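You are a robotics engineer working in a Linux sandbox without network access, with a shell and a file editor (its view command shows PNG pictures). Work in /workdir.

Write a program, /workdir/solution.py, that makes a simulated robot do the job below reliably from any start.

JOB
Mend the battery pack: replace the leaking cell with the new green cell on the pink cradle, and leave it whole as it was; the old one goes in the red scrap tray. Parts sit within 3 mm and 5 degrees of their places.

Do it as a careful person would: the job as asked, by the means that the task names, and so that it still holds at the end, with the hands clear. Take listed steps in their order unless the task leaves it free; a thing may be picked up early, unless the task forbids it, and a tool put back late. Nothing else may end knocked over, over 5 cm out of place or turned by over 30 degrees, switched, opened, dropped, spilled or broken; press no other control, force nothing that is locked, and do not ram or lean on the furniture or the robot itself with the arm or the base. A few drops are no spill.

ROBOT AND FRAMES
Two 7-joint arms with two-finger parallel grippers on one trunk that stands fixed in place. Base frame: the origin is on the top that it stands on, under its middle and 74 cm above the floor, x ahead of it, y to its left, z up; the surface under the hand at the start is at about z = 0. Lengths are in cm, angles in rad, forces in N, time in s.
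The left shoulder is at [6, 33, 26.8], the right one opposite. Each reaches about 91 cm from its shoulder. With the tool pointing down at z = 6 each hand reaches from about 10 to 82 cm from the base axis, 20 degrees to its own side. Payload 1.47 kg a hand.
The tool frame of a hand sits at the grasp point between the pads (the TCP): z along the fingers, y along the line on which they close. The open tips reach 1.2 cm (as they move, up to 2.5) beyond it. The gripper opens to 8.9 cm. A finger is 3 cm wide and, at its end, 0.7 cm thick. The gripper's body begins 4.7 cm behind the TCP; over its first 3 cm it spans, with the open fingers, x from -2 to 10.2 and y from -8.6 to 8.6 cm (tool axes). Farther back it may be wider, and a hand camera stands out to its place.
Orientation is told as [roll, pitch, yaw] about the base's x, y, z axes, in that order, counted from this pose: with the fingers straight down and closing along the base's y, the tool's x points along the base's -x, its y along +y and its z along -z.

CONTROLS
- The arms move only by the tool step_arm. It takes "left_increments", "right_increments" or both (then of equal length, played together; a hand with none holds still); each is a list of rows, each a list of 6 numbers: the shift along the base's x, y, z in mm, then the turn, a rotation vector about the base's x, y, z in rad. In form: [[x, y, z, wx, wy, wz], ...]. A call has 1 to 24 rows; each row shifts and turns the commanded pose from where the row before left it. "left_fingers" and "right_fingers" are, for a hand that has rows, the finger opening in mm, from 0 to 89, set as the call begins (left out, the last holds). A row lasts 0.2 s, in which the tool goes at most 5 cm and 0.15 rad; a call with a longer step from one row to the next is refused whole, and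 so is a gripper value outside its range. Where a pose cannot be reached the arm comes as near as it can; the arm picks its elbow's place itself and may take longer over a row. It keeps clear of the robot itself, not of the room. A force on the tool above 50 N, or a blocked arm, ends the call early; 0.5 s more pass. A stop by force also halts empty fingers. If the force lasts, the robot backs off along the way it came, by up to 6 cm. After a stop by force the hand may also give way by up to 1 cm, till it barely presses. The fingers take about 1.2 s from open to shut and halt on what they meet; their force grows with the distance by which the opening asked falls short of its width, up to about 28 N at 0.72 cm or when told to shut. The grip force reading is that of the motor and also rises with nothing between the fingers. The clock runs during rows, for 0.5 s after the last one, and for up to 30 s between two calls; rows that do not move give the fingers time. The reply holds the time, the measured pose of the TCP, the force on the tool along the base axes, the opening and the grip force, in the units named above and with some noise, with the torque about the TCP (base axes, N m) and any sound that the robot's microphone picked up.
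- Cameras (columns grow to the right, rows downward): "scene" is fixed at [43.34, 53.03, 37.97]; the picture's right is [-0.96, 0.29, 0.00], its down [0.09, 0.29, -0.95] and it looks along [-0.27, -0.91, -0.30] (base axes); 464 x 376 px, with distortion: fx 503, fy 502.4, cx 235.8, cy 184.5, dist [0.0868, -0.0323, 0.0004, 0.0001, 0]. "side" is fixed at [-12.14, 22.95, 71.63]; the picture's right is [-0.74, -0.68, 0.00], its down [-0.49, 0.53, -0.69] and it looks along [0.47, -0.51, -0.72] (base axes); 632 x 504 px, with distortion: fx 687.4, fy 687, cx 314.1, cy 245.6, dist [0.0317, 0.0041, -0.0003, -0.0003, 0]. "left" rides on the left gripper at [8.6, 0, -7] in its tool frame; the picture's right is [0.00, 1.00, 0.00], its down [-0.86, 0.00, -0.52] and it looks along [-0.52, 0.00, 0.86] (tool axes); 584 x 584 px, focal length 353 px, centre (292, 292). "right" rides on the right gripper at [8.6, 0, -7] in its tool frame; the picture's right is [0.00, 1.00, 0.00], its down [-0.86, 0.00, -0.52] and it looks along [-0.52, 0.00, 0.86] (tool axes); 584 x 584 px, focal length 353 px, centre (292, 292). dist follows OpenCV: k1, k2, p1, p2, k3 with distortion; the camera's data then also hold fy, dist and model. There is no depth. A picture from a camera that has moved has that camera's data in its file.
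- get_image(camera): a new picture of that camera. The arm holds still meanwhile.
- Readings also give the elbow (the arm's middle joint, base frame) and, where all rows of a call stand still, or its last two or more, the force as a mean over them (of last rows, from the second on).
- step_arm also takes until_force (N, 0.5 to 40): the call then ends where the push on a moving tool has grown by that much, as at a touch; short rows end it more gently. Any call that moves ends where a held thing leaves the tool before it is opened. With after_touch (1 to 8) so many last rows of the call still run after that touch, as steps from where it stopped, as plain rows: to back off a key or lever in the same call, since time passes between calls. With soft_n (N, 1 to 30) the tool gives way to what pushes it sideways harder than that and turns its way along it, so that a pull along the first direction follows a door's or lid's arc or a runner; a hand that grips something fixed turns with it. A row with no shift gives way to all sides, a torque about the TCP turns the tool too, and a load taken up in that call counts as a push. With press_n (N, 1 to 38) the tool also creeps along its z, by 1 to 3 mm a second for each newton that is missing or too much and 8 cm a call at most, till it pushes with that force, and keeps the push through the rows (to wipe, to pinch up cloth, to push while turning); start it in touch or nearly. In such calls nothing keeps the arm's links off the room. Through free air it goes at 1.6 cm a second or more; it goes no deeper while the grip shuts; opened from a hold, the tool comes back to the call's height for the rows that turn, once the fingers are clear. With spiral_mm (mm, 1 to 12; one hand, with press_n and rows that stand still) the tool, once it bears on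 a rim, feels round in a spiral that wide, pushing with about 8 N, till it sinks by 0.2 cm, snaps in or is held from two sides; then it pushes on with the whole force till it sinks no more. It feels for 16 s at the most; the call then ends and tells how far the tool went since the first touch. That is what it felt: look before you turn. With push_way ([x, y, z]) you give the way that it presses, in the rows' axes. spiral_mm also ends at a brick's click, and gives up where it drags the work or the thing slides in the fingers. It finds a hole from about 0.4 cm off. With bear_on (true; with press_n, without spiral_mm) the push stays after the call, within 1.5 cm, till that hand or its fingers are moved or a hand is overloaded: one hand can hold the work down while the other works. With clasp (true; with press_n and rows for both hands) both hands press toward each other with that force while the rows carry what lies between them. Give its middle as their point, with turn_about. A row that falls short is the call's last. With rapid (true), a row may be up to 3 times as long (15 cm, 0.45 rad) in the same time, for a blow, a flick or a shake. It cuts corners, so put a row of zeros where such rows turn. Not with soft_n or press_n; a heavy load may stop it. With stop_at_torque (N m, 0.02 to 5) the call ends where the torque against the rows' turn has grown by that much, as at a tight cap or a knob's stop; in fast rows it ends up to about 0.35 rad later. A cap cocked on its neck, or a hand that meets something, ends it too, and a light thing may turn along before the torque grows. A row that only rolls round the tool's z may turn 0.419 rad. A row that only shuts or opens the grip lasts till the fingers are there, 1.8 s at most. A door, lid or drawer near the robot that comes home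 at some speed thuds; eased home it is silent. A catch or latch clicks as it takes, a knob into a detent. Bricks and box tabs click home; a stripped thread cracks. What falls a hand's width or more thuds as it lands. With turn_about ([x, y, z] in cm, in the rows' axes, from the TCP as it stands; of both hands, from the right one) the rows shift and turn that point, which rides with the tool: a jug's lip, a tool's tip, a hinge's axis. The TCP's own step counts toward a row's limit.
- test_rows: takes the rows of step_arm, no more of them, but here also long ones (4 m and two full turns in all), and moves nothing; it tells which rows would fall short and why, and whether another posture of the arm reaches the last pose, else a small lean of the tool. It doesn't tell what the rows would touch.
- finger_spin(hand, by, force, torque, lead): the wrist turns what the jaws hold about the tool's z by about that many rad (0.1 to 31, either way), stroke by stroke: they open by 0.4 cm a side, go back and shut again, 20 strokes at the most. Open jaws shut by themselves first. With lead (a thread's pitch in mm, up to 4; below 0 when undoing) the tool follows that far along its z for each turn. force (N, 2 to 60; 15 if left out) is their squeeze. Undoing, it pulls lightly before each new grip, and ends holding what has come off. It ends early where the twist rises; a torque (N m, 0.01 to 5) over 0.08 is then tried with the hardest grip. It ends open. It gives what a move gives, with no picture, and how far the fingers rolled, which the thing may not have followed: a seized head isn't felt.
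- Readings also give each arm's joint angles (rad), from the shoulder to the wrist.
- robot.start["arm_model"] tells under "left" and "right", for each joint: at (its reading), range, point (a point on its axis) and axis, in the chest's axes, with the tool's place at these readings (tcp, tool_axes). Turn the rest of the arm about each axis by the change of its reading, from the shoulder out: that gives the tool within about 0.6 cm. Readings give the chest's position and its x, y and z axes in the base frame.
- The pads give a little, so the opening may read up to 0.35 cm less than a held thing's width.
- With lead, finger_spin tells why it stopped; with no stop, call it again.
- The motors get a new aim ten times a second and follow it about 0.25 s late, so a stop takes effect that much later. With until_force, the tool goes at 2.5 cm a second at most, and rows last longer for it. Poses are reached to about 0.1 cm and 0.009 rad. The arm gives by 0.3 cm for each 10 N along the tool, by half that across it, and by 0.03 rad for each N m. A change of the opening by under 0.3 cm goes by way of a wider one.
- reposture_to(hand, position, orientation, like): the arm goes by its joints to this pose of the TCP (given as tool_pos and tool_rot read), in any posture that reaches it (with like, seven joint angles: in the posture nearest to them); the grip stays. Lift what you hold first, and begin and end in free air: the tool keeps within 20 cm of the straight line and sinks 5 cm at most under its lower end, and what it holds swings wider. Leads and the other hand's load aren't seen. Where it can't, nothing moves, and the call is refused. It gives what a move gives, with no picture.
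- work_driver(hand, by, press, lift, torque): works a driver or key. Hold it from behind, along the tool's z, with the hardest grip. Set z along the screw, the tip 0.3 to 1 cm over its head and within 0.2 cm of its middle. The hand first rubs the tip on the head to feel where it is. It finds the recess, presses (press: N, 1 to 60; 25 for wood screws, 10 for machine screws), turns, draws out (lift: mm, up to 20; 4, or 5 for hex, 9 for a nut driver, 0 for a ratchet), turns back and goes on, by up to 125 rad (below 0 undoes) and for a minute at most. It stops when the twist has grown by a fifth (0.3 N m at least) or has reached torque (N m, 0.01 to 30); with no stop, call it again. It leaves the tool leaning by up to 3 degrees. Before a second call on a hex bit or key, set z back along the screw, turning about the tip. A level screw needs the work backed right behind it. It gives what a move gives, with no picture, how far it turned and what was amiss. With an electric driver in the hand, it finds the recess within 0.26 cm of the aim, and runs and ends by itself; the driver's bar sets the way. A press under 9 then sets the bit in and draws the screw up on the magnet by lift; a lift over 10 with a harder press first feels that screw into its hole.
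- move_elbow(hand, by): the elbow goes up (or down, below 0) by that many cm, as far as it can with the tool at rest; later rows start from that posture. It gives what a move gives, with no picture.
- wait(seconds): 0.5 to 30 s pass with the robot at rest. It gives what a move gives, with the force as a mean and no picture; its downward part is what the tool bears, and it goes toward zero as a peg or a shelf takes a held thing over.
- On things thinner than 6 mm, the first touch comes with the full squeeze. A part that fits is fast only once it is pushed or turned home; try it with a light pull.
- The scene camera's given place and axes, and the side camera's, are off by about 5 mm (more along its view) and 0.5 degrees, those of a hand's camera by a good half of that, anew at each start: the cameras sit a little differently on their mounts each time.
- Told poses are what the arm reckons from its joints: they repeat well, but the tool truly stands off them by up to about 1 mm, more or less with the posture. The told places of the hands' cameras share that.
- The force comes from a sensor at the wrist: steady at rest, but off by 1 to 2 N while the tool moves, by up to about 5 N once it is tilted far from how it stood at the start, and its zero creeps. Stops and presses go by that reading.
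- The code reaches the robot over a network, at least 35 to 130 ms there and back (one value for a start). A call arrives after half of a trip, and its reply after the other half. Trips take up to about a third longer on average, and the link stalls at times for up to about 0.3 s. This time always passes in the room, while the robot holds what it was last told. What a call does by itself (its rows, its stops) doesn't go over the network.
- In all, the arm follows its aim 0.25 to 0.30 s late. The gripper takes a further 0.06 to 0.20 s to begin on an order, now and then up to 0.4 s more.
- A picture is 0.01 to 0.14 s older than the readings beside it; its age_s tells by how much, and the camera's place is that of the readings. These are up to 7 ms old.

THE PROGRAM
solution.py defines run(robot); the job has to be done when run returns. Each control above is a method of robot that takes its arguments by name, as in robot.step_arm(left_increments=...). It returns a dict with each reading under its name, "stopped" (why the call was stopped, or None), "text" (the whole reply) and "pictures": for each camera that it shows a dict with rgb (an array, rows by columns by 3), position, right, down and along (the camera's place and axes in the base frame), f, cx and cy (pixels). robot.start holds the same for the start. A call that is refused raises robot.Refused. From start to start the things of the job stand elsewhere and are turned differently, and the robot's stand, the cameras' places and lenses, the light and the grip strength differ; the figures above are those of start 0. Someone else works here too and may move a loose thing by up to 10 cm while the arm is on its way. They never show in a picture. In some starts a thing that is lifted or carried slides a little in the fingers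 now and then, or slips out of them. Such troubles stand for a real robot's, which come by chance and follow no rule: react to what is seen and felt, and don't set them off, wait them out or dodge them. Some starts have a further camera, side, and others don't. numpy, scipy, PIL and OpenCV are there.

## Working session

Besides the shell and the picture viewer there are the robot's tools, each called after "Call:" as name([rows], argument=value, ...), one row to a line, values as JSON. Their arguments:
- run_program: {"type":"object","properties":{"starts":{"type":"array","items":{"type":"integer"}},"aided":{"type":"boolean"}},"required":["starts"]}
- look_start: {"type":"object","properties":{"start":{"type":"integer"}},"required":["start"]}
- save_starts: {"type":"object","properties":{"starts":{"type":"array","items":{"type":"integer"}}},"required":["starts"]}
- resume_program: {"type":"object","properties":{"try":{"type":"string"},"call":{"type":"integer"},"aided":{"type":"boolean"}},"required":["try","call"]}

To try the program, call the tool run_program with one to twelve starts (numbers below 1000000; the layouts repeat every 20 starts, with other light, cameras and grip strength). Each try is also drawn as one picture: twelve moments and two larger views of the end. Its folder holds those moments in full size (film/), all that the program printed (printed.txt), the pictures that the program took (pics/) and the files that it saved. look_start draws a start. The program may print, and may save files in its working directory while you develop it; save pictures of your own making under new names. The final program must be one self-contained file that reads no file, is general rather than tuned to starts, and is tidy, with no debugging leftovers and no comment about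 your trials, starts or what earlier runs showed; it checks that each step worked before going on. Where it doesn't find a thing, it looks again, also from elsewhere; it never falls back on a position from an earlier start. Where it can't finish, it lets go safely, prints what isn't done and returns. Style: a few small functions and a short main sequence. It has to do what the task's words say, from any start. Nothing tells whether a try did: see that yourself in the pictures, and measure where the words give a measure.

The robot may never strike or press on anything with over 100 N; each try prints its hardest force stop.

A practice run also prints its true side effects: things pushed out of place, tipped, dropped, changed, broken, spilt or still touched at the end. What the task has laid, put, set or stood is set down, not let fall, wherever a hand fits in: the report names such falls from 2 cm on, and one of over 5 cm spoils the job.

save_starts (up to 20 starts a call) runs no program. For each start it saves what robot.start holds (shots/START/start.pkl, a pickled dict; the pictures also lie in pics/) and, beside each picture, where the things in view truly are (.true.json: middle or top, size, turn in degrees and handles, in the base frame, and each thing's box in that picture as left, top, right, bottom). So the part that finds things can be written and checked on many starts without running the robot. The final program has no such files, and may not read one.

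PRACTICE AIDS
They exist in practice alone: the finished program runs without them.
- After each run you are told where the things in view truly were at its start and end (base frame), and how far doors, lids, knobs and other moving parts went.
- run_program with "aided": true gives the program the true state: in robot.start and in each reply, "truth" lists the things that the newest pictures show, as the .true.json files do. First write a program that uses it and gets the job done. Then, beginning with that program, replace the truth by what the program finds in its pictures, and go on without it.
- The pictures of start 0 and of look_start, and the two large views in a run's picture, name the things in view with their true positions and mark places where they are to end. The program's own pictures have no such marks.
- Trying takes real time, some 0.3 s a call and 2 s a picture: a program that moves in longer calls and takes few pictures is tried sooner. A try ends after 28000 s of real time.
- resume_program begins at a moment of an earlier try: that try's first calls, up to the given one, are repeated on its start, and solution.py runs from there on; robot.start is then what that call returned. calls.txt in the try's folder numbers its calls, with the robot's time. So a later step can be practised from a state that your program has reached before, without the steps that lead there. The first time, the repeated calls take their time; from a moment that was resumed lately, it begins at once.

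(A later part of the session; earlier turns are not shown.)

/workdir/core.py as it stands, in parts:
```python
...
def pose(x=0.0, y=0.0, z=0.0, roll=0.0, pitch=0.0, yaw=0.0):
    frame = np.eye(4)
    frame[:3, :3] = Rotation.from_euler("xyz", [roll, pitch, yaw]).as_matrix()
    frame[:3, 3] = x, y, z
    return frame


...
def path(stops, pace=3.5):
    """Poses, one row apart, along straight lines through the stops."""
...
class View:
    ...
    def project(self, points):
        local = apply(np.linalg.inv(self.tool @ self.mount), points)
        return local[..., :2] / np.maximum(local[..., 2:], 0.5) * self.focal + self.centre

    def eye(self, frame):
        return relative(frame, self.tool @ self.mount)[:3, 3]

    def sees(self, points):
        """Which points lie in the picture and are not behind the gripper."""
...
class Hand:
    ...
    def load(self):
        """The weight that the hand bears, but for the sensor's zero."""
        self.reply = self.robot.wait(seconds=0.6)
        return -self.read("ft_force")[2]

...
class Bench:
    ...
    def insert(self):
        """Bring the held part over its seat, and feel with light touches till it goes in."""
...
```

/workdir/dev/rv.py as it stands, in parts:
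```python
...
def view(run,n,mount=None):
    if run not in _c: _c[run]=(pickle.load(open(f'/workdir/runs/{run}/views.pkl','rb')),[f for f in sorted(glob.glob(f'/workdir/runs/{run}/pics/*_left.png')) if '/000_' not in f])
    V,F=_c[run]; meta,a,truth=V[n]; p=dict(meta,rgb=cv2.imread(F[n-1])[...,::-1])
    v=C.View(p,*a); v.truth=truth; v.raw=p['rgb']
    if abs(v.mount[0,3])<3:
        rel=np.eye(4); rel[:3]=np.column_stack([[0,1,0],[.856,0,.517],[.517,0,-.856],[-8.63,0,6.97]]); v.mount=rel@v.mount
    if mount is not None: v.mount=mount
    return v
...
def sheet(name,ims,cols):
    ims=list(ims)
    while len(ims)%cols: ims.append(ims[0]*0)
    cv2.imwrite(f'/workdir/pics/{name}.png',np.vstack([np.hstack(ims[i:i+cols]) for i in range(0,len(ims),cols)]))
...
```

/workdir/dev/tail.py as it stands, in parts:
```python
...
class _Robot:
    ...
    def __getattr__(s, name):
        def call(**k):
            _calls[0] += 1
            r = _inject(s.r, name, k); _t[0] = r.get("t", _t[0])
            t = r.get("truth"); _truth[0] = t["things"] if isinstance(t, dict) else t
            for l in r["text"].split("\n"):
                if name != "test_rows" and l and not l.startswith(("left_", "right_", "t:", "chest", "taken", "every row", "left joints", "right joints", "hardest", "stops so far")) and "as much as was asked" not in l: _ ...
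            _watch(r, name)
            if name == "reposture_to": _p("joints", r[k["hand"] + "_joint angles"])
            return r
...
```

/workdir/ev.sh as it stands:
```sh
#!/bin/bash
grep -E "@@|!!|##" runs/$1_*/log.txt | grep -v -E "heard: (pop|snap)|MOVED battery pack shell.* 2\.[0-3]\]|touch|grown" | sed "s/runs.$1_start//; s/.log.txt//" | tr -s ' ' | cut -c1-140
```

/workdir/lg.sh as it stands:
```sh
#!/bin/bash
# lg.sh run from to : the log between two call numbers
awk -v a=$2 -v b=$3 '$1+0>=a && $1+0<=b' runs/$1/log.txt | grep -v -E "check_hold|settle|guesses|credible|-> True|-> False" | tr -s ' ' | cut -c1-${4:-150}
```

Call:
run_program(starts=[60,61,62,63,65,66,68,69], aided=true)

```text
start 60: the program ran to its end; ended at 411 s after 381 calls; force stops 0; side effects: none; picture: runs/017_start60/film.png
truly, at the start (base frame, cm): green cell middle [14.9, -15.3, 0.9], turned -109.0 degrees; battery pack lid middle [28.3, -11.0, 2.2], turned -90.0 degrees; scrap top [29.8, -33.2, 0.4], turned 0.0 degrees; copier memory module middle [44.3, 15.9, 2.3], turned -90.0 degrees; copier memory module middle [44.3, 19.9, 2.3], turned -90.0 degrees; black power module middle [34.8, 17.4, 2.7], turned -90.0 degrees; pink cradle middle [28.3, 6.2, 0.5], turned 0.0 degrees; battery leaflet middle [56.3, -23.2, 13.3], turned -87.0 degrees; square case fan middle [44.3, 24.9, 3.4], turned -90.0 degrees; parts rack middle [37.3, 20.4, 0.9], turned -90.0 degrees; knurled thumb nut middle [27.8, 15.2, 2.4], turned 90.0 degrees; red scrap tray middle [29.8, -33.2, 1.1], turned 0.0 degrees; gold heat sink middle [34.8, 24.4, 2.8], turned -90.0 degrees; battery pack shell middle [28.3, -12.3, 1.5], turned -90.0 degrees
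truly, at the end (base frame, cm): green cell middle [26.5, -11.0, 1.2], turned -90.0 degrees; battery pack lid middle [28.3, -10.9, 2.2], turned -90.0 degrees; leaking cell middle [29.7, -33.0, 1.3], turned -90.0 degrees; scrap top [29.8, -33.2, 0.4], turned 0.0 degrees; battery pack shell middle [28.3, -12.2, 1.5], turned -90.0 degrees; red scrap tray middle [29.8, -33.2, 1.1], turned 0.0 degrees; battery leaflet middle [56.3, -23.2, 13.3], turned -87.0 degrees; pink cradle middle [28.3, 6.2, 0.5], turned 0.0 degrees
Setback: the guard board did not come to rest
Setback: the left hand did not get where it should: the held thing left the tool
Setback: the leaking cell lay awkwardly and has to be taken anew
The pack is mended.

start 61: the program ran to its end; ended at 380 s after 345 calls; force stops 0; side effects: none; picture: runs/017_start61/film.png
truly, at the start (base frame, cm): green cell middle [30.2, -19.1, 0.9], turned 145.0 degrees; battery pack lid middle [18.3, -16.0, 2.2], turned -90.0 degrees; scrap top [19.8, -38.2, 0.4], turned 0.0 degrees; copier memory module middle [34.3, 10.9, 2.3], turned -90.0 degrees; battery leaflet middle [47.2, -24.4, 13.3], turned -91.0 degrees; copier memory module middle [34.3, 14.9, 2.3], turned -90.0 degrees; red scrap tray middle [19.8, -38.2, 1.1], turned 0.0 degrees; parts rack middle [27.3, 15.4, 0.9], turned -90.0 degrees; battery pack shell middle [18.3, -17.3, 1.5], turned -90.0 degrees; pink cradle middle [18.3, 1.2, 0.5], turned 0.0 degrees; knurled thumb nut middle [17.8, 10.2, 2.4], turned 90.0 degrees; copier leaflet middle [53.5, 39.0, 13.3], turned -90.0 degrees
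truly, at the end (base frame, cm): green cell middle [16.5, -16.1, 1.2], turned -90.0 degrees; battery pack lid middle [18.3, -16.0, 2.2], turned -90.0 degrees; leaking cell middle [19.8, -38.0, 1.3], turned -90.0 degrees; scrap top [19.8, -38.2, 0.4], turned 0.0 degrees; battery pack shell middle [18.3, -17.3, 1.5], turned -90.0 degrees; battery leaflet middle [47.2, -24.4, 13.3], turned -91.0 degrees; red scrap tray middle [19.8, -38.2, 1.1], turned 0.0 degrees; pink cradle middle [18.3, 1.2, 0.5], turned 0.0 degrees; knurled thumb nut middle [17.8, 10.2, 2.4], turned 90.0 degrees; copier memory module middle [34.3, 10.9, 2.3], turned -90.0 degrees; black power module middle [24.8, 12.4, 2.7], turned -90.0 degrees
Setback: the left hand did not get where it should: the held thing left the tool
Setback: the leaking cell lay awkwardly and has to be taken anew
The pack is mended.

start 62: the program ran to its end; ended at 510 s after 442 calls; force stops 0; side effects: none; picture: runs/017_start62/film.png
truly, at the start (base frame, cm): green cell middle [13.7, -15.0, 0.9], turned -147.0 degrees; battery pack lid middle [28.3, -11.0, 2.2], turned -90.0 degrees; scrap top [38.5, -19.0, 0.4], turned -79.0 degrees; battery leaflet middle [56.4, -16.6, 13.3], turned -88.0 degrees; copier memory module middle [44.3, 15.9, 2.3], turned -90.0 degrees; copier memory module middle [44.3, 19.9, 2.3], turned -90.0 degrees; black power module middle [34.8, 17.4, 2.7], turned -90.0 degrees; red scrap tray middle [38.5, -19.0, 1.1], turned -79.0 degrees; square case fan middle [44.3, 24.9, 3.4], turned -90.0 degrees; parts rack middle [37.3, 20.4, 0.9], turned -90.0 degrees; pink cradle middle [28.3, 6.2, 0.5], turned 0.0 degrees; knurled thumb nut middle [27.8, 15.2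, 2.4], turned 90.0 degrees; battery pack shell middle [28.3, -12.3, 1.5], turned -90.0 degrees; knurled thumb nut middle [27.8, 20.7, 2.4], turned 90.0 degrees; purple boot stick middle [27.8, 25.4, 3.3], turned -90.0 degrees
truly, at the end (base frame, cm): green cell middle [26.6, -11.0, 1.2], turned -90.0 degrees; battery pack lid middle [28.4, -11.0, 2.2], turned -90.0 degrees; leaking cell middle [39.5, -19.6, 1.3], turned -90.0 degrees; scrap top [39.5, -19.4, 0.4], turned -84.0 degrees; battery pack shell middle [28.4, -12.3, 1.5], turned -90.0 degrees; red scrap tray middle [39.5, -19.4, 1.1], turned -84.0 degrees; battery leaflet middle [56.4, -16.6, 13.3], turned -88.0 degrees; pink cradle middle [28.3, 6.2, 0.5], turned 0.0 degrees
Setback: the left hand did not get where it should: the held thing left the tool
Setback: the leaking cell lay awkwardly and has to be taken anew
Setback: the left hand did not get where it should: the held thing left the tool
Setback: the first cell clamp lay awkwardly and has to be taken anew
The pack is mended.

start 63: the program ran to its end; ended at 474 s after 400 calls; force stops 0; side effects: none; picture: runs/017_start63/film.png
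truly, at the start (base frame, cm): green cell middle [25.3, -27.5, 0.9], turned 119.0 degrees; battery pack lid middle [18.3, -16.0, 2.2], turned -90.0 degrees; scrap top [19.8, -38.2, 0.4], turned 0.0 degrees; battery leaflet middle [46.2, -23.1, 13.3], turned -71.0 degrees; red scrap tray middle [19.8, -38.2, 1.1], turned 0.0 degrees; battery pack shell middle [18.3, -17.3, 1.5], turned -90.0 degrees; copier memory module middle [34.3, 10.9, 2.3], turned -90.0 degrees; copier memory module middle [34.3, 14.9, 2.3], turned -90.0 degrees; black power module middle [24.8, 12.4, 2.7], turned -90.0 degrees; square case fan middle [34.3, 19.9, 3.4], turned -90.0 degrees; pink cradle middle [18.3, 1.2, 0.5], turned 0.0 degrees; parts rack middle [27.3, 15.4, 0.9], turned -90.0 degrees; knurled thumb nut middle [17.8, 10.2, 2.4], turned 90.0 degrees; gold heat sink middle [24.8, 19.4, 2.8], turned -90.0 degrees
truly, at the end (base frame, cm): green cell middle [16.5, -16.1, 1.2], turned -90.0 degrees; battery pack lid middle [18.3, -16.0, 2.2], turned -90.0 degrees; leaking cell middle [19.9, -38.2, 1.3], turned 0.0 degrees; scrap top [19.8, -38.2, 0.4], turned 0.0 degrees; battery leaflet middle [46.2, -23.1, 13.3], turned -71.0 degrees; battery pack shell middle [18.3, -17.3, 1.5], turned -90.0 degrees; red scrap tray middle [19.8, -38.2, 1.1], turned 0.0 degrees; pink cradle middle [18.3, 1.2, 0.5], turned 0.0 degrees; knurled thumb nut middle [17.8, 10.2, 2.4], turned 90.0 degrees; copier memory module middle [34.3, 10.9, 2.3], turned -90.0 degrees; black power module middle [24.8, 12.4, 2.7], turned -90.0 degrees
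Setback: the left hand did not get where it should: the held thing left the tool
Setback: the first cell clamp has slid in the fingers
Setback: the left hand did not get where it should: the held thing left the tool
Setback: the first cell clamp lay awkwardly and has to be taken anew
The pack is mended.

start 65: the program ran to its end; ended at 479 s after 432 calls; force stops 0; side effects: none; picture: runs/017_start65/film.png
truly, at the start (base frame, cm): green cell middle [17.2, -3.6, 0.9], turned 176.0 degrees; battery pack lid middle [28.3, -11.0, 2.2], turned -90.0 degrees; scrap top [39.4, -19.3, 0.4], turned 113.0 degrees; copier memory module middle [44.3, 15.9, 2.3], turned -90.0 degrees; battery leaflet middle [59.8, -12.1, 13.3], turned -93.0 degrees; copier memory module middle [44.3, 19.9, 2.3], turned -90.0 degrees; black power module middle [34.8, 17.4, 2.7], turned -90.0 degrees; square case fan middle [44.3, 24.9, 3.4], turned -90.0 degrees; parts rack middle [37.3, 20.4, 0.9], turned -90.0 degrees; pink cradle middle [28.3, 6.2, 0.5], turned 0.0 degrees; knurled thumb nut middle [27.8, 15.2, 2.4], turned 90.0 degrees; gold heat sink middle [34.8, 24.4, 2.8], turned -90.0 degrees; red scrap tray middle [39.4, -19.3, 1.1], turned 113.0 degrees; battery pack shell middle [28.3, -12.3, 1.5], turned -90.0 degrees
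truly, at the end (base frame, cm): green cell middle [26.5, -11.1, 1.2], turned -91.0 degrees; battery pack lid middle [28.3, -11.0, 2.2], turned -90.0 degrees; leaking cell middle [39.4, -19.3, 1.3], turned -90.0 degrees; scrap top [39.4, -19.3, 0.4], turned 113.0 degrees; battery pack shell middle [28.3, -12.3, 1.5], turned -90.0 degrees; red scrap tray middle [39.4, -19.3, 1.1], turned 113.0 degrees; pink cradle middle [28.3, 6.2, 0.5], turned 0.0 degrees; battery leaflet middle [59.8, -12.1, 13.3], turned -93.0 degrees
Setback: the left hand did not get where it should: the held thing left the tool
Setback: the new cell has slid in the fingers
Setback: the left hand did not get where it should: the held thing left the tool
Setback: the new cell lay awkwardly and has to be taken anew
The pack is mended.

start 66: the program ran to its end; ended at 1054 s after 756 calls; force stops 0; side effects: none; picture: runs/017_start66/film.png
truly, at the start (base frame, cm): green cell middle [28.4, -27.5, 0.9], turned 165.0 degrees; battery pack lid middle [18.3, -16.0, 2.2], turned -90.0 degrees; scrap top [19.8, -38.2, 0.4], turned 0.0 degrees; battery leaflet middle [48.4, -19.1, 13.3], turned -90.0 degrees; red scrap tray middle [19.8, -38.2, 1.1], turned 0.0 degrees; copier memory module middle [34.3, 10.9, 2.3], turned -90.0 degrees; copier memory module middle [34.3, 14.9, 2.3], turned -90.0 degrees; black power module middle [24.8, 12.4, 2.7], turned -90.0 degrees; pink cradle middle [18.3, 1.2, 0.5], turned 0.0 degrees; square case fan middle [34.3, 19.9, 3.4], turned -90.0 degrees; parts rack middle [27.3, 15.4, 0.9], turned -90.0 degrees; knurled thumb nut middle [17.8, 10.2, 2.4], turned 90.0 degrees; battery pack shell middle [18.3, -17.3, 1.5], turned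 -90.0 degrees; gold heat sink middle [24.8, 19.4, 2.8], turned -90.0 degrees; knurled thumb nut middle [17.8, 15.7, 2.4], turned 90.0 degrees
truly, at the end (base frame, cm): green cell middle [16.7, -9.2, 1.2], turned -90.0 degrees; green cell middle [16.8, -16.1, 1.2], turned -90.0 degrees; green cell middle [16.7, -22.9, 1.2], turned -90.0 degrees; green cell middle [20.1, -9.1, 1.2], turned 91.0 degrees; green cell middle [20.2, -16.0, 1.2], turned 90.0 degrees; green cell middle [20.1, -22.9, 1.2], turned 90.0 degrees; white cell clamp middle [18.4, -12.5, 1.8], turned -90.0 degrees; white cell clamp middle [18.5, -19.4, 1.8], turned -90.0 degrees; blue guard board middle [24.5, -18.8, 0.3], turned -87.0 degrees; battery pack lid middle [10.6, -11.4, 1.3], turned -90.0 degrees; leaking cell middle [19.8, -38.0, 1.3], turned 0.0 degrees; scrap top [19.8, -38.2, 0.4], turned 0.0 degrees; battery pack shell middle [18.5, -17.3, 1.5], turned -90.0 degrees; battery leaflet middle [48.4, -19.1, 13.3], turned -90.0 degrees; red scrap tray middle [19.8, -38.2, 1.1], turned 0.0 degrees; pink cradle middle [18.3, 1.2, 0.5], turned 0.0 degrees
Setback: the left hand did not get where it should: the held thing left the tool
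Setback: the fingers cannot get at the lid
Setback: the left hand did not get where it should: the held thing left the tool
Setback: the guard board is nowhere to be seen
Setback: the guard board is nowhere to be seen
Setback: the guard board is nowhere to be seen
Setback: the guard board is nowhere to be seen
Setback: the guard board is nowhere to be seen
Setback: the guard board is nowhere to be seen
Not done: put in the guard board; close the pack

start 68: the program ran to its end; ended at 815 s after 560 calls; force stops 0; side effects: none; picture: runs/017_start68/film.png
truly, at the start (base frame, cm): green cell middle [35.2, -14.1, 0.9], turned -157.0 degrees; battery pack lid middle [23.3, -11.0, 2.2], turned -90.0 degrees; scrap top [24.8, -33.2, 0.4], turned 0.0 degrees; battery leaflet middle [54.0, -16.1, 13.3], turned -101.0 degrees; copier memory module middle [39.3, 15.9, 2.3], turned -90.0 degrees; red scrap tray middle [24.8, -33.2, 1.1], turned 0.0 degrees; copier memory module middle [39.3, 19.9, 2.3], turned -90.0 degrees; square case fan middle [39.3, 24.9, 3.4], turned -90.0 degrees; black power module middle [29.8, 17.4, 2.7], turned -90.0 degrees; parts rack middle [32.3, 20.4, 0.9], turned -90.0 degrees; pink cradle middle [23.3, 6.2, 0.5], turned 0.0 degrees; battery pack shell middle [23.3, -12.3, 1.5], turned -90.0 degrees; knurled thumb nut middle [22.8, 15.2, 2.4], turned 90.0 degrees; gold heat sink middle [29.8, 24.4, 2.8], turned -90.0 degrees
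truly, at the end (base frame, cm): green cell middle [21.4, -4.1, 1.2], turned -89.0 degrees; green cell middle [21.5, -11.0, 1.2], turned -91.0 degrees; green cell middle [21.4, -17.9, 1.2], turned -91.0 degrees; green cell middle [24.8, -4.1, 1.2], turned 90.0 degrees; green cell middle [24.8, -11.0, 1.2], turned 90.0 degrees; green cell middle [24.8, -17.9, 1.2], turned 90.0 degrees; white cell clamp middle [23.2, -7.6, 1.8], turned -90.0 degrees; white cell clamp middle [23.2, -14.5, 1.8], turned -90.0 degrees; blue guard board middle [35.2, -20.1, 0.3], turned -104.0 degrees; battery pack lid middle [14.2, -11.0, 1.3], turned -90.0 degrees; leaking cell middle [24.8, -33.2, 1.3], turned -90.0 degrees; scrap top [24.8, -33.2, 0.4], turned 0.0 degrees; battery pack shell middle [23.2, -12.3, 1.5], turned -90.0 degrees; red scrap tray middle [24.8, -33.2, 1.1], turned 0.0 degrees; battery leaflet middle [54.0, -16.1, 13.3], turned -101.0 degrees; pink cradle middle [23.3, 6.2, 0.5], turned 0.0 degrees
Setback: the left hand did not get where it should: the held thing left the tool
Setback: the guard board is nowhere to be seen
Setback: the guard board is nowhere to be seen
Setback: the guard board is nowhere to be seen
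Setback: the guard board is nowhere to be seen
Setback: the guard board is nowhere to be seen
Setback: the guard board is nowhere to be seen
Not done: put in the guard board; close the pack

start 69: the program ran to its end; ended at 670 s after 461 calls; force stops 0; side effects: none; picture: runs/017_start69/film.png
truly, at the start (base frame, cm): green cell middle [8.8, -9.9, 0.9], turned 23.0 degrees; battery pack lid middle [18.3, -16.0, 2.2], turned -90.0 degrees; scrap top [19.8, -38.2, 0.4], turned 0.0 degrees; battery leaflet middle [44.7, -22.1, 13.3], turned -74.0 degrees; copier memory module middle [34.3, 10.9, 2.3], turned -90.0 degrees; copier memory module middle [34.3, 14.9, 2.3], turned -90.0 degrees; red scrap tray middle [19.8, -38.2, 1.1], turned 0.0 degrees; black power module middle [24.8, 12.4, 2.7], turned -90.0 degrees; square case fan middle [34.3, 19.9, 3.4], turned -90.0 degrees; pink cradle middle [18.3, 1.2, 0.5], turned 0.0 degrees; parts rack middle [27.3, 15.4, 0.9], turned -90.0 degrees; knurled thumb nut middle [17.8, 10.2, 2.4], turned 90.0 degrees; gold heat sink middle [24.8, 19.4, 2.8], turned -90.0 degrees; battery pack shell middle [18.3, -17.3, 1.5], turned -90.0 degrees; knurled thumb nut middle [17.8, 15.7, 2.4], turned 90.0 degrees
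truly, at the end (base frame, cm): green cell middle [16.6, -9.1, 1.2], turned -90.0 degrees; green cell middle [8.8, -9.9, 0.9], turned 23.0 degrees; green cell middle [16.6, -22.9, 1.2], turned -90.0 degrees; green cell middle [20.0, -9.1, 1.2], turned 90.0 degrees; green cell middle [20.0, -16.0, 1.2], turned 90.0 degrees; green cell middle [20.0, -22.9, 1.2], turned 90.0 degrees; white cell clamp middle [18.3, -12.5, 1.8], turned -89.0 degrees; white cell clamp middle [21.5, -14.4, 1.9], turned -89.0 degrees; blue guard board middle [6.7, -16.5, 0.3], turned 0.0 degrees; battery pack lid middle [26.7, -19.1, 1.3], turned -90.0 degrees; leaking cell middle [16.6, -16.0, 1.2], turned -90.0 degrees; scrap top [19.8, -38.2, 0.4], turned 0.0 degrees; battery leaflet middle [44.7, -22.1, 13.3], turned -74.0 degrees; battery pack shell middle [18.4, -17.3, 1.5], turned -90.0 degrees; red scrap tray middle [19.8, -38.2, 1.1], turned 0.0 degrees; pink cradle middle [18.3, 1.2, 0.5], turned 0.0 degrees
Setback: the left hand did not get where it should: the held thing left the tool
Setback: the first cell clamp is nowhere to be seen
Setback: the first cell clamp is nowhere to be seen
Setback: the first cell clamp is nowhere to be seen
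Setback: the first cell clamp is nowhere to be seen
Setback: the first cell clamp is nowhere to be seen
Setback: the first cell clamp is nowhere to be seen
Not done: take out the first cell clamp; take out the second cell clamp; put the leaking cell in the scrap tray; put in the new cell; put in the second cell clamp; put in the first cell clamp; put in the guard board; close the pack
```

```bash
cd /workdir && ./ev.sh 017 | grep -v -E "nowhere|awkward|left the tool|NoWay" | cut -c1-130 | head -60
```

```text
60: 91 108 @@ SLID blue guard board [-0.19 -0. -2.3 0. ] [-0.15 -0.05 -2.58 2. ] tool z 6.8 2.21
60: 92 110 @@ SLID blue guard board [-0.15 -0.05 -2.58 2. ] [ 0.04 -0.65 -5.2 0. ] tool z 5.5 0.8
60: 92 110 !! Trouble('the guard board did not come to rest')
60:167 193 @@ DROP leaking cell [28.16, -22.02, 6.71] [([28.2, -22.2, 2.8], -90.0, 9)]
60:167 198 @@ SLID leaking cell [-0.08 -0.04 -2.29 7. ] [-0.18 -0.04 -3.91 9. ] tool z 6.7 0.38
60:221 259 @@ MOVED green cell [ 14.9 -15.3 0.9] [ 10.5 -16.2 0.9] -28.0 117
60:222 260 @@ MOVED green cell [ 10.5 -16.2 0.9] [ 7.8 -19.1 0.9] 21.0 112
61:149 169 @@ DROP leaking cell [17.0, -17.61, 6.66] [([17.1, -16.9, 2.1], -85.0, 48)]
61:149 173 @@ SLID leaking cell [ 0.09 0.05 -2.28 7. ] [ 0.71 -0.29 -4.55 48. ] tool z 6.7 0.4
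61:177 209 @@ SLID leaking cell [ 0.19 -0.01 -2.3 48. ] [ 0.13 -0.01 -2.26 45. ] tool z 6.8 1.8
62:145 173 @@ DROP leaking cell [30.85, -14.04, 6.65] [([33.2, -13.7, 0.9], -89.0, 136)]
62:145 177 @@ MOVED red scrap tray [ 38.5 -19. 1.1] [ 39.2 -19.1 1.1] -84.0 0
62:145 177 @@ SLID leaking cell [-0.02 -0.08 -2.32 6. ] [ 0.38 -2.35 -5.75 136. ] tool z 6.7 0.41
62:202 248 @@ MOVED red scrap tray [ 39.2 -19.1 1.1] [ 39.4 -19.5 1.1] -83.0 0
62:321 386 @@ DROP first cell clamp [27.01, -17.42, 6.76] [([27.9, -18.5, 1.8], -92.0, 0)]
62:321 390 @@ SLID white cell clamp [-0.09 -0.01 -2.07 0. ] [-1.05 -0.93 -4.96 0. ] tool z 6.8 3.77
63: 1 2 ## step_arm head pan, tilt: [-0.579, 1.136]
63: 2 4 ## step_arm head pan, tilt: [-0.579, 1.136]
63: 3 6 ## reposture_to head pan, tilt: [-0.579, 1.136]
63: 4 10 ## reposture_to head pan, tilt: [-0.579, 1.136]
63: 6 14 ## step_arm head pan, tilt: [-0.579, 1.136]
63: 7 15 ## step_arm head pan, tilt: [-0.579, 1.136]
63: 10 20 ## step_arm head pan, tilt: [-0.579, 1.136]
63: 11 20 ## step_arm head pan, tilt: [-0.579, 1.136]
63: 14 22 ## step_arm head pan, tilt: [-0.579, 1.136]
63: 15 23 ## step_arm head pan, tilt: [-0.579, 1.136]
63: 18 26 ## step_arm head pan, tilt: [-0.579, 1.136]
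63: 19 27 ## step_arm head pan, tilt: [-0.579, 1.136]
63: 22 31 ## step_arm head pan, tilt: [-0.579, 1.136]
63: 23 31 ## step_arm head pan, tilt: [-0.579, 1.136]
63: 26 37 ## step_arm head pan, tilt: [-0.579, 1.136]
63: 27 38 ## step_arm head pan, tilt: [-0.579, 1.136]
63: 28 39 ## step_arm head pan, tilt: [-0.579, 1.136]
63: 31 42 ## step_arm head pan, tilt: [-0.579, 1.136]
63: 32 43 ## step_arm head pan, tilt: [-0.579, 1.136]
63: 35 45 ## step_arm head pan, tilt: [-0.579, 1.136]
63: 36 46 ## step_arm head pan, tilt: [-0.579, 1.136]
63: 39 48 ## step_arm head pan, tilt: [-0.579, 1.136]
63: 40 48 ## step_arm head pan, tilt: [-0.579, 1.136]
63: 42 50 ## wait head pan, tilt: [-0.579, 1.136]
63: 44 55 ## step_arm head pan, tilt: [-0.579, 1.136]
63: 45 56 ## step_arm head pan, tilt: [-0.579, 1.136]
63: 46 57 ## step_arm head pan, tilt: [-0.579, 1.136]
63: 49 59 ## step_arm head pan, tilt: [-0.579, 1.136]
63: 50 62 ## step_arm head pan, tilt: [-0.579, 1.136]
63: 51 63 ## step_arm head pan, tilt: [-0.579, 1.136]
63: 53 66 ## reposture_to head pan, tilt: [-0.579, 1.136]
63: 54 67 ## step_arm head pan, tilt: [-0.579, 1.136]
63: 55 70 ## step_arm head pan, tilt: [-0.579, 1.136]
63: 56 71 ## step_arm head pan, tilt: [-0.579, 1.136]
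63: 57 74 ## step_arm head pan, tilt: [-0.579, 1.136]
63: 58 75 ## step_arm head pan, tilt: [-0.579, 1.136]
63: 59 78 ## reposture_to head pan, tilt: [-0.579, 1.136]
63: 60 79 ## wait head pan, tilt: [-0.579, 1.136]
63: 61 80 ## step_arm head pan, tilt: [-0.579, 1.136]
63: 63 81 ## step_arm head pan, tilt: [-0.579, 1.136]
63: 65 83 ## step_arm head pan, tilt: [-0.579, 1.136]
63: 66 88 ## step_arm head pan, tilt: [-0.579, 1.136]
63: 67 90 ## step_arm head pan, tilt: [-0.579, 1.136]
63: 68 91 ## step_arm head pan, tilt: [-0.579, 1.136]
```

```bash
cd /workdir && sed -i 's/"taken", "every row"/"head pan", "taken", "every row"/' dev/tail.py && sed -i '/head pan/d' runs/017_*/log.txt && ./ev.sh 017 | grep -v -E "nowhere|awkward|left the tool|NoWay|^6[012]" | cut -c1-130 | head -40; ls runs/017_start63/pics | head -5; ls runs/017_start63/film | tail -4
```

```text
63:219 266 @@ DROP first cell clamp [29.06, -23.58, 6.71] [([29.0, -23.6, 0.7], -90.0, 0)]
63:219 270 @@ SLID white cell clamp [ 0.05 -0. -2.17 0. ] [-0.02 0.05 -6.01 0. ] tool z 6.7 3.76
63:232 284 @@ MOVED blue guard board [ 25.6 -15.1 0.3] [26.9 -9.3 0.3] -90.0 0
63:237 290 @@ SLID white cell clamp [-0.01 -0.02 -2.15 0. ] [-0.05 0.01 -2.42 0. ] tool z 6.8 5.09
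63:245 294 !! Trouble('the first cell clamp has slid in the fingers')
63:266 318 @@ DROP first cell clamp [23.6, -22.11, 6.75] [([24.6, -21.9, 0.7], -89.0, 0)]
63:266 323 @@ SLID white cell clamp [-0.02 0.02 -2.16 0. ] [ 0.19 -1.02 -6.05 0. ] tool z 6.8 3.76
65: 91 104 @@ DROP guard board [32.61, -7.9, 6.81] [([32.9, -8.0, 0.3], -94.0, 0)]
65: 91 108 @@ SLID blue guard board [-0.04 -0.02 -2.26 0. ] [-0.03 -0.3 -6.51 0. ] tool z 6.8 0.81
65:134 165 @@ MOVED leaking cell [ 26.5 -11. 1.2] [ 25.9 -11.1 1.2] -87.0 8
65:134 165 @@ MOVED battery pack shell [ 28.3 -12.3 1.5] [ 27.8 -12.3 1.5] -87.0 0
65:158 195 @@ SLID white cell clamp [ 0.04 -0.03 -2.1 0. ] [ 0.04 0.06 -2.39 1. ] tool z 6.8 5.07
65:240 283 !! Trouble('the new cell has slid in the fingers')
65:261 310 @@ DROP new cell [20.8, -13.87, 6.78] [([20.0, -13.9, 3.4], -87.0, 27)]
65:261 314 @@ SLID green cell [ 0.12 -0.05 -2.24 1. ] [ 0.01 0.81 -3.38 27. ] tool z 6.8 0.41
66: 66 78 @@ DROP lid [12.04, -14.59, 6.78] [([12.6, -14.6, 1.7], -90.0, 10)]
66: 66 82 @@ SLID battery pack lid [-0.01 -0.05 -1.42 0. ] [-0. 0.58 -5.08 10. ] tool z 6.8 4.6
66:248 318 @@ SLID battery pack lid [ 4.67 -0.05 -1.8 9. ] [ 4.7 -0.06 -1.84 0. ] tool z 6.8 5.93
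66:276 349 @@ SLID blue guard board [ 0.01 0.01 -2.23 0. ] [ 0.01 0.02 -2.52 2. ] tool z 6.8 2.2
66:460 559 @@ DROP guard board [21.46, -18.88, 6.79] [([24.5, -18.8, 0.3], -87.0, 180)]
66:460 563 @@ SLID blue guard board [ 0.09 0.06 -2.3 0. ] [ 0.08 -3.04 -6.49 180. ] tool z 6.8 0.8
68:242 278 @@ DROP guard board [25.71, -13.9, 6.82] [([28.8, -14.1, 0.3], -93.0, 180)]
68:242 283 @@ SLID blue guard board [ 0.03 -0.02 -2.27 0. ] [ -0.16 -3.09 -6.52 180. ] tool z 6.8 0.79
68:335 434 @@ MOVED blue guard board [ 28.8 -14.1 0.3] [ 31.8 -16.9 0.3] -97.0 180
68:336 435 @@ MOVED blue guard board [ 31.8 -16.9 0.3] [ 35.2 -20.1 0.3] -104.0 180
69:111 132 @@ DROP first cell clamp [20.75, -14.62, 6.77] [([21.5, -14.4, 1.9], -89.0, 56)]
69:111 137 @@ SLID white cell clamp [-0.11 0.01 -2.17 0. ] [ 0.22 -0.74 -4.87 56. ] tool z 6.8 3.8
000_left.json
000_left.png
000_right.json
000_right.png
000_scene.json
08_253s.png
09_315s.png
10_393s.png
11_474s.png
```

View /workdir/runs/017_start63/film.png

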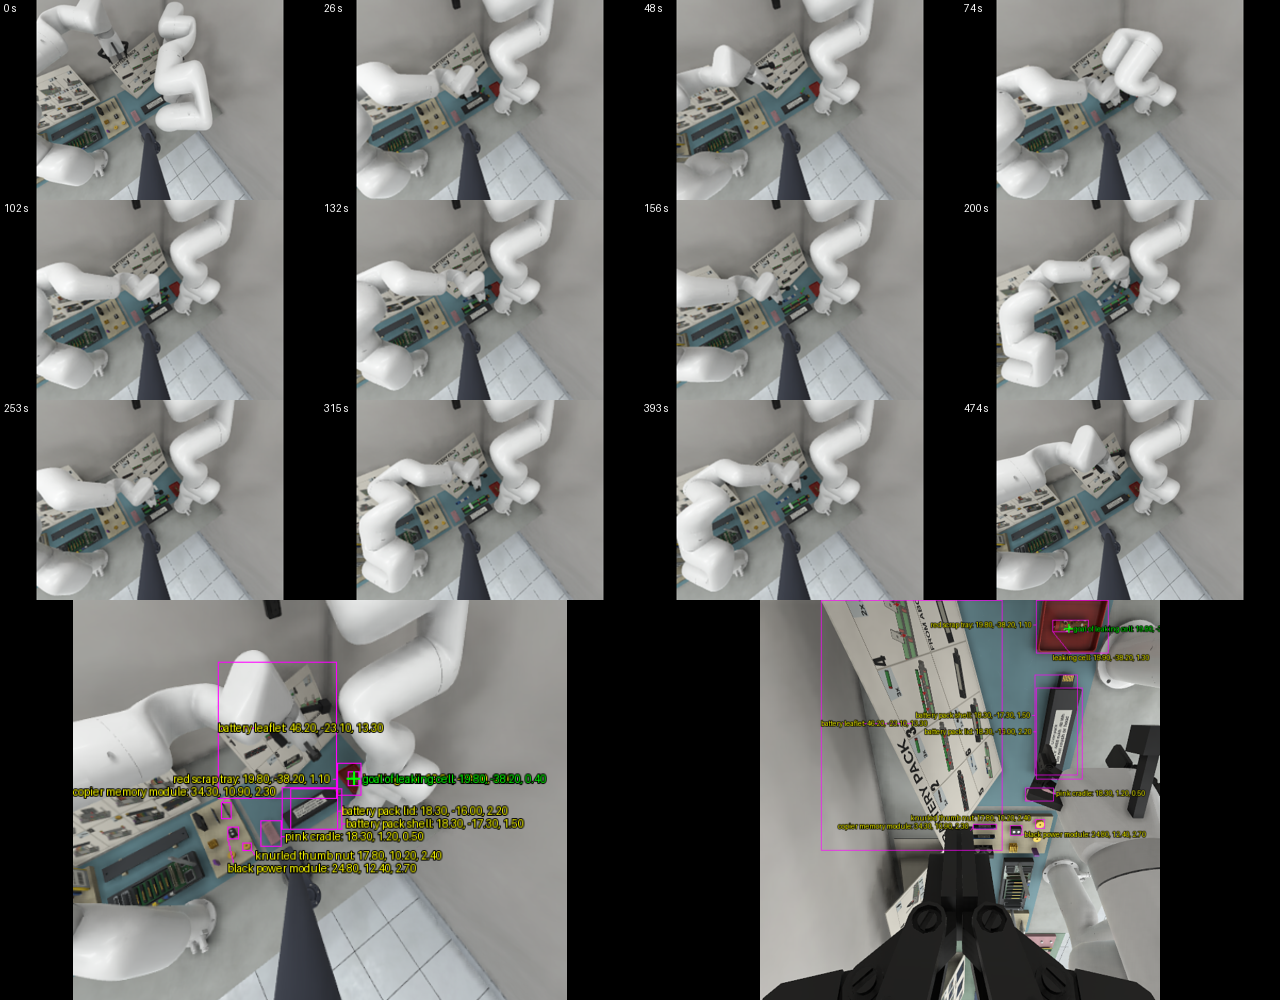

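```bash
cd /workdir && ./lg.sh 017_start65 88 150 | head -30; echo; ./lg.sh 017_start66 66 260 125 | grep -v -E "^[0-9]+ [0-9]+ (spot|search)" | head -48
```

```text
 89 104 free_spot False
 89 104 -> (35.60 -5.80 0.00|0.000 0.000 1.572)
 91 104 @@ DROP guard board [32.61, -7.9, 6.81] [([32.9, -8.0, 0.3], -94.0, 0)]
 91 108 @@ SLID blue guard board [-0.04 -0.02 -2.26 0. ] [-0.03 -0.3 -6.51 0. ] tool z 6.8 0.81
 91 108 !! Trouble('the left hand did not get where it should: the held thing left the tool')
 91 108 free_hand 
 91 108 release (32.60 -7.93 4.21|0.002 0.009 1.576)
 97 113 spot v16 guard board True 
 97 113 fit v16 board 0.93 (32.87 -7.97 0.00|0.000 0.000 1.509) err [-0.03 0.03 0. ] yaw -94.0 tilt 0
101 117 fit v17 board 0.89 (32.85 -7.99 0.00|0.000 0.000 1.510) err [-0.05 0.01 0. ] yaw -94.0 tilt 0
101 117 pinch guard board (0.00 0.00 2.58|0.000 0.000 0.000) 2.20
109 123 spot v18 guard board True 
109 123 fit v18 board 0.94 (32.86 -7.99 0.00|0.000 0.000 1.508) err [-0.04 0.01 -0. ] yaw -94.0 tilt 0
109 123 pinch guard board (0.00 0.00 2.58|0.000 0.000 3.142) 2.20
119 142 spot v19 guard board True 
119 142 fit v19 board 0.90 (32.89 -7.99 0.00|0.000 0.000 1.510) err [-0.01 0.01 -0. ] yaw -94.0 tilt 0
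119 142 pinch guard board (2.55 0.00 2.58|0.000 0.000 0.000) 2.20
129 152 spot v20 guard board True 
129 152 fit v20 board 0.90 (32.88 -7.97 0.00|0.000 0.000 1.509) err [-0.02 0.03 0. ] yaw -94.0 tilt 0
129 152 pinch guard board (2.55 0.00 2.58|0.000 0.000 3.142) 2.20
134 165 @@ MOVED leaking cell [ 26.5 -11. 1.2] [ 25.9 -11.1 1.2] -87.0 8
134 165 @@ MOVED battery pack shell [ 28.3 -12.3 1.5] [ 27.8 -12.3 1.5] -87.0 0
136 166 fit v21 board 0.63 (32.86 -7.97 0.03|0.000 0.000 1.513) err [-0.04 0.03 0.03] yaw -93.0 tilt 0 dx 0.01
136 166 in_hand (2.47 0.00 -2.68|0.000 -0.003 3.142) 2.18
136 166 lay_down 
139 169 free_spot False
139 169 -> (35.60 -5.60 0.00|0.000 0.000 1.572)
141 170 touch_down (35.60 -5.60 0.00|0.000 0.000 1.572)
142 176 -> 0.02 ctl [0.05 0.03]
142 176 release (35.60 -5.60 0.00|0.000 0.000 1.572)

 66 78 @@ DROP lid [12.04, -14.59, 6.78] [([12.6, -14.6, 1.7], -90.0, 10)]
 66 82 @@ SLID battery pack lid [-0.01 -0.05 -1.42 0. ] [-0. 0.58 -5.08 10. ] tool z 6.8 4.6
 66 82 !! Trouble('the left hand did not get where it should: the held thing left the tool')
 66 82 free_hand 
 66 82 release (12.03 -14.58 4.16|0.003 0.001 1.574)
 68 85 load left
 69 86 -> 0.20
 73 88 spot v12 lid True askew
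 73 88 fit v12 lid 1.00 (12.81 -14.63 0.52|-0.164 0.004 1.575) err [ 0.01 -0.03 0.06] yaw -90.0 tilt 10
 77 92 spot v13 lid True askew
 77 92 fit v13 lid 1.00 (12.79 -14.61 0.50|-0.161 0.004 1.575) err [-0.01 -0.01 0.04] yaw -90.0 tilt 10
 77 92 pinch lid (0.00 0.00 2.60|0.000 0.000 3.142) 5.90
 85 101 spot v14 lid True askew
 85 101 fit v14 lid 1.00 (12.81 -14.64 0.53|-0.168 0.002 1.575) err [ 0. -0.03 0.06] yaw -90.0 tilt 10
 85 101 pinch lid (0.00 0.00 2.60|0.000 0.000 0.000) 5.90
 95 120 spot v15 lid True askew
 95 120 fit v15 lid 1.00 (12.80 -14.63 0.52|-0.161 0.003 1.575) err [-0. -0.02 0.06] yaw -90.0 tilt 10
 95 120 pinch lid (4.75 0.00 2.60|0.000 0.000 3.142) 5.90
105 131 fit v16 lid 1.00 (12.81 -14.62 0.51|-0.161 0.003 1.575) err [ 0.01 -0.02 0.05] yaw -90.0 tilt 10
105 131 pinch lid (4.75 0.00 2.60|0.000 0.000 0.000) 5.90
115 150 fit v17 lid 1.00 (12.84 -14.61 0.54|-0.167 0.003 1.575) err [ 0.03 -0. 0.07] yaw -90.0 tilt 10
115 150 pinch lid (-4.75 0.00 2.60|0.000 0.000 3.142) 5.90
125 160 fit v18 lid 1.00 (12.81 -14.61 0.53|-0.164 0.003 1.576) err [ 0. -0.01 0.06] yaw -90.0 tilt 10
125 160 pinch lid (-4.75 0.00 2.60|0.000 0.000 0.000) 5.90
125 160 !! NoWay('there is no clear way for the hand')
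129 164 fit v19 lid 1.00 (12.80 -14.63 0.53|-0.163 0.004 1.576) err [ 0. -0.02 0.07] yaw -90.0 tilt 10
129 164 pinch lid (-0.66 0.00 2.90|0.000 0.350 3.142) 5.90
133 164 !! NoWay('there is no clear way for the hand')
137 168 fit v20 lid 1.00 (12.81 -14.61 0.53|-0.164 0.003 1.576) err [ 0. -0.01 0.07] yaw -90.0 tilt 10
137 168 pinch lid (0.66 0.00 2.90|0.000 0.350 0.000) 5.90
149 189 fit v21 lid 1.00 (12.79 -14.62 0.54|-0.161 0.003 1.576) err [-0.01 -0.02 0.07] yaw -90.0 tilt 10
149 189 pinch lid (4.09 0.00 2.90|0.000 0.350 3.142) 5.90
159 201 fit v22 lid 1.00 (12.80 -14.62 0.50|-0.164 0.004 1.576) err [-0. -0.02 0.04] yaw -90.0 tilt 10
159 201 pinch lid (5.41 0.00 2.90|0.000 0.350 0.000) 5.90
159 201 !! NoWay('there is no clear way for the hand')
163 204 fit v23 lid 1.00 (12.80 -14.61 0.51|-0.166 0.003 1.576) err [-0. -0.01 0.04] yaw -90.0 tilt 10
163 204 pinch lid (-5.41 0.00 2.90|0.000 0.350 3.142) 5.90
163 204 !! NoWay('there is no clear way for the hand')
167 208 fit v24 lid 1.00 (12.82 -14.62 0.55|-0.164 0.002 1.576) err [ 0.02 -0.02 0.08] yaw -90.0 tilt 10
167 208 pinch lid (-4.09 0.00 2.90|0.000 0.350 0.000) 5.90
170 217 !! NoWay('there is no room for the hand')
175 224 fit v25 lid 1.00 (12.80 -14.62 0.51|-0.163 0.003 1.575) err [-0. -0.02 0.04] yaw -90.0 tilt 10
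175 224 pinch lid (0.66 -0.00 2.90|0.000 -0.350 3.142) 5.90
185 235 fit v26 lid 1.00 (12.80 -14.58 0.53|-0.164 0.003 1.576) err [-0. 0.02 0.06] yaw -90.0 tilt 10
185 235 pinch lid (-0.66 0.00 2.90|0.000 -0.350 0.000) 5.90
185 235 !! NoWay('there is no clear way for the hand')
189 238 fit v27 lid 1.00 (12.81 -14.60 0.52|-0.169 0.003 1.577) err [0. 0. 0.05] yaw -90.0 tilt 10
189 238 pinch lid (5.41 -0.00 2.90|0.000 -0.350 3.142) 5.90
```

```bash
cd /workdir && python3 - <<'E'
import pickle
v=pickle.load(open('runs/017_start60/views.pkl','rb'))
for n in v:
    t=[x for x in v[n][2] if 'cradle' in x['name']]
    if t: print(n,t[0]); 
    if n>9: break
E
python3 dev/rv.py 017_start60 3 0.8 0 7 8 9 2>&1 | tail -3; sed -n 1,40p dev/rv.py
```

```text
1 {'name': 'pink cradle', 'centre': [28.3, 6.2, 0.5], 'size': [9.0, 4.0, 0.9], 'yaw': 0.0, 'tilt': 0, 'foot_top_z': [0.0, 0.9]}
2 {'name': 'pink cradle', 'centre': [28.3, 6.2, 0.5], 'size': [9.0, 4.0, 0.9], 'yaw': 0.0, 'tilt': 0, 'foot_top_z': [0.0, 0.9]}
3 {'name': 'pink cradle', 'centre': [28.3, 6.2, 0.5], 'size': [9.0, 4.0, 0.9], 'yaw': 0.0, 'tilt': 0, 'foot_top_z': [0.0, 0.9]}
4 {'name': 'pink cradle', 'centre': [28.3, 6.2, 0.5], 'size': [9.0, 4.0, 0.9], 'yaw': 0.0, 'tilt': 0, 'foot_top_z': [0.0, 0.9]}
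5 {'name': 'pink cradle', 'centre': [28.3, 6.2, 0.5], 'size': [9.0, 4.0, 0.9], 'yaw': 0.0, 'tilt': 0, 'foot_top_z': [0.0, 0.9]}
6 {'name': 'pink cradle', 'centre': [28.3, 6.2, 0.5], 'size': [9.0, 4.0, 0.9], 'yaw': 0.0, 'tilt': 0, 'foot_top_z': [0.0, 0.9]}
7 {'name': 'pink cradle', 'centre': [28.3, 6.2, 0.5], 'size': [9.0, 4.0, 0.9], 'yaw': 0.0, 'tilt': 0, 'foot_top_z': [0.0, 0.9]}
8 {'name': 'pink cradle', 'centre': [28.3, 6.2, 0.5], 'size': [9.0, 4.0, 0.9], 'yaw': 0.0, 'tilt': 0, 'foot_top_z': [0.0, 0.9]}
9 {'name': 'pink cradle', 'centre': [28.3, 6.2, 0.5], 'size': [9.0, 4.0, 0.9], 'yaw': 0.0, 'tilt': 0, 'foot_top_z': [0.0, 0.9]}
10 {'name': 'pink cradle', 'centre': [28.3, 6.2, 0.5], 'size': [9.0, 4.0, 0.9], 'yaw': 0.0, 'tilt': 0, 'foot_top_z': [0.0, 0.9]}
    run,cols,s=sys.argv[1],int(sys.argv[2]),int(sys.argv[3]); crop=eval(sys.argv[4]); F=fits(run); ims=[]
                                            ~~~^^^^^^^^^^^^^
ValueError: invalid literal for int() with base 10: '0.8'
import sys,pickle,glob,cv2,numpy as np
sys.path.insert(0,'/workdir')
import core as C
np.set_printoptions(precision=3,suppress=True,linewidth=200)
_c={}
def view(run,n,mount=None):
    if run not in _c: _c[run]=(pickle.load(open(f'/workdir/runs/{run}/views.pkl','rb')),[f for f in sorted(glob.glob(f'/workdir/runs/{run}/pics/*_left.png')) if '/000_' not in f])
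    V,F=_c[run]; meta,a,truth=V[n]; p=dict(meta,rgb=cv2.imread(F[n-1])[...,::-1])
    v=C.View(p,*a); v.truth=truth; v.raw=p['rgb']
    if abs(v.mount[0,3])<3:
        rel=np.eye(4); rel[:3]=np.column_stack([[0,1,0],[.856,0,.517],[.517,0,-.856],[-8.63,0,6.97]]); v.mount=rel@v.mount
    if mount is not None: v.mount=mount
    return v
def fits(run): return pickle.load(open(f'/workdir/runs/{run}/fits.pkl','rb'))
def draw(view,items,s=2,gain=190,crop=None):
    im=cv2.resize(np.ascontiguousarray(view.raw[...,::-1]),None,fx=s,fy=s,interpolation=cv2.INTER_CUBIC)
    if gain!=190: im=(255*(im/255.)**gain).astype(np.uint8)
    for model,T in items:
        m=C.match_edges(view,model,T,3); e=C.edge_errors(view,m,T)
        for p,ok in zip(view.project(C.apply(T,m[:,:3])),(abs(e)<1.2)&(m[:,7]>0)):
            cv2.circle(im,tuple(int(round(v)) for v in (p+.5)*s-.5),1,(0,255,255) if ok else (255,0,255),-1)
    im=im[::-1,::-1]
    if crop: im=im[crop[1]*s:crop[3]*s,crop[0]*s:crop[2]*s]
    return np.ascontiguousarray(im)
def sheet(name,ims,cols):
    ims=list(ims)
    while len(ims)%cols: ims.append(ims[0]*0)
    cv2.imwrite(f'/workdir/pics/{name}.png',np.vstack([np.hstack(ims[i:i+cols]) for i in range(0,len(ims),cols)]))
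M=lambda n:{"shell":C.SHELL,"lid":C.LID,"board":C.BOARD,"clamp":C.CLAMP,"green cell":C.NEW_CELL,"leaking":C.OLD_CELL,"red scrap":C.TRAY}.get(n)
if __name__=='__main__':
    # rv.py run cols scale x0,y0,x1,y1 views...
    run,cols,s=sys.argv[1],int(sys.argv[2]),int(sys.argv[3]); crop=eval(sys.argv[4]); F=fits(run); ims=[]
    for n in map(int,sys.argv[5:]):
        im=draw(view(run,n),[(M(f[1]),f[3]) for f in F if f[0]==n and M(f[1])],s,crop=crop); cv2.putText(im,f'v{n}',(3,14),0,.5,(0,255,255),1); ims.append(im)
    sheet('a',ims,cols)
```

```bash
cd /workdir && python3 - <<'E'
import sys; sys.path.insert(0,'dev')
from rv import *
ims=[]
for n in range(1,30):
    v=view('017_start60',n); p=v.project(np.array([28.3,6.2,.5])); d=np.linalg.norm(v.eye(C.pose(28.3,6.2,.5)))
    if v.sees(np.array([[28.3,6.2,.5]]))[0] and (p>70).all() and (p<514).all():
        x,y=p.astype(int); ims.append((d,cv2.resize(v.raw[y-70:y+70,x-70:x+70,::-1].copy(),None,fx=2,fy=2,interpolation=cv2.INTER_CUBIC)))
ims.sort(key=lambda a:a[0]); print([round(a[0]) for a in ims]); sheet('a',[a[1] for a in ims[:4]],4)
E
```

```text
[26, 29, 29, 31, 32, 32, 38, 42, 50, 50, 50, 50, 50]
```

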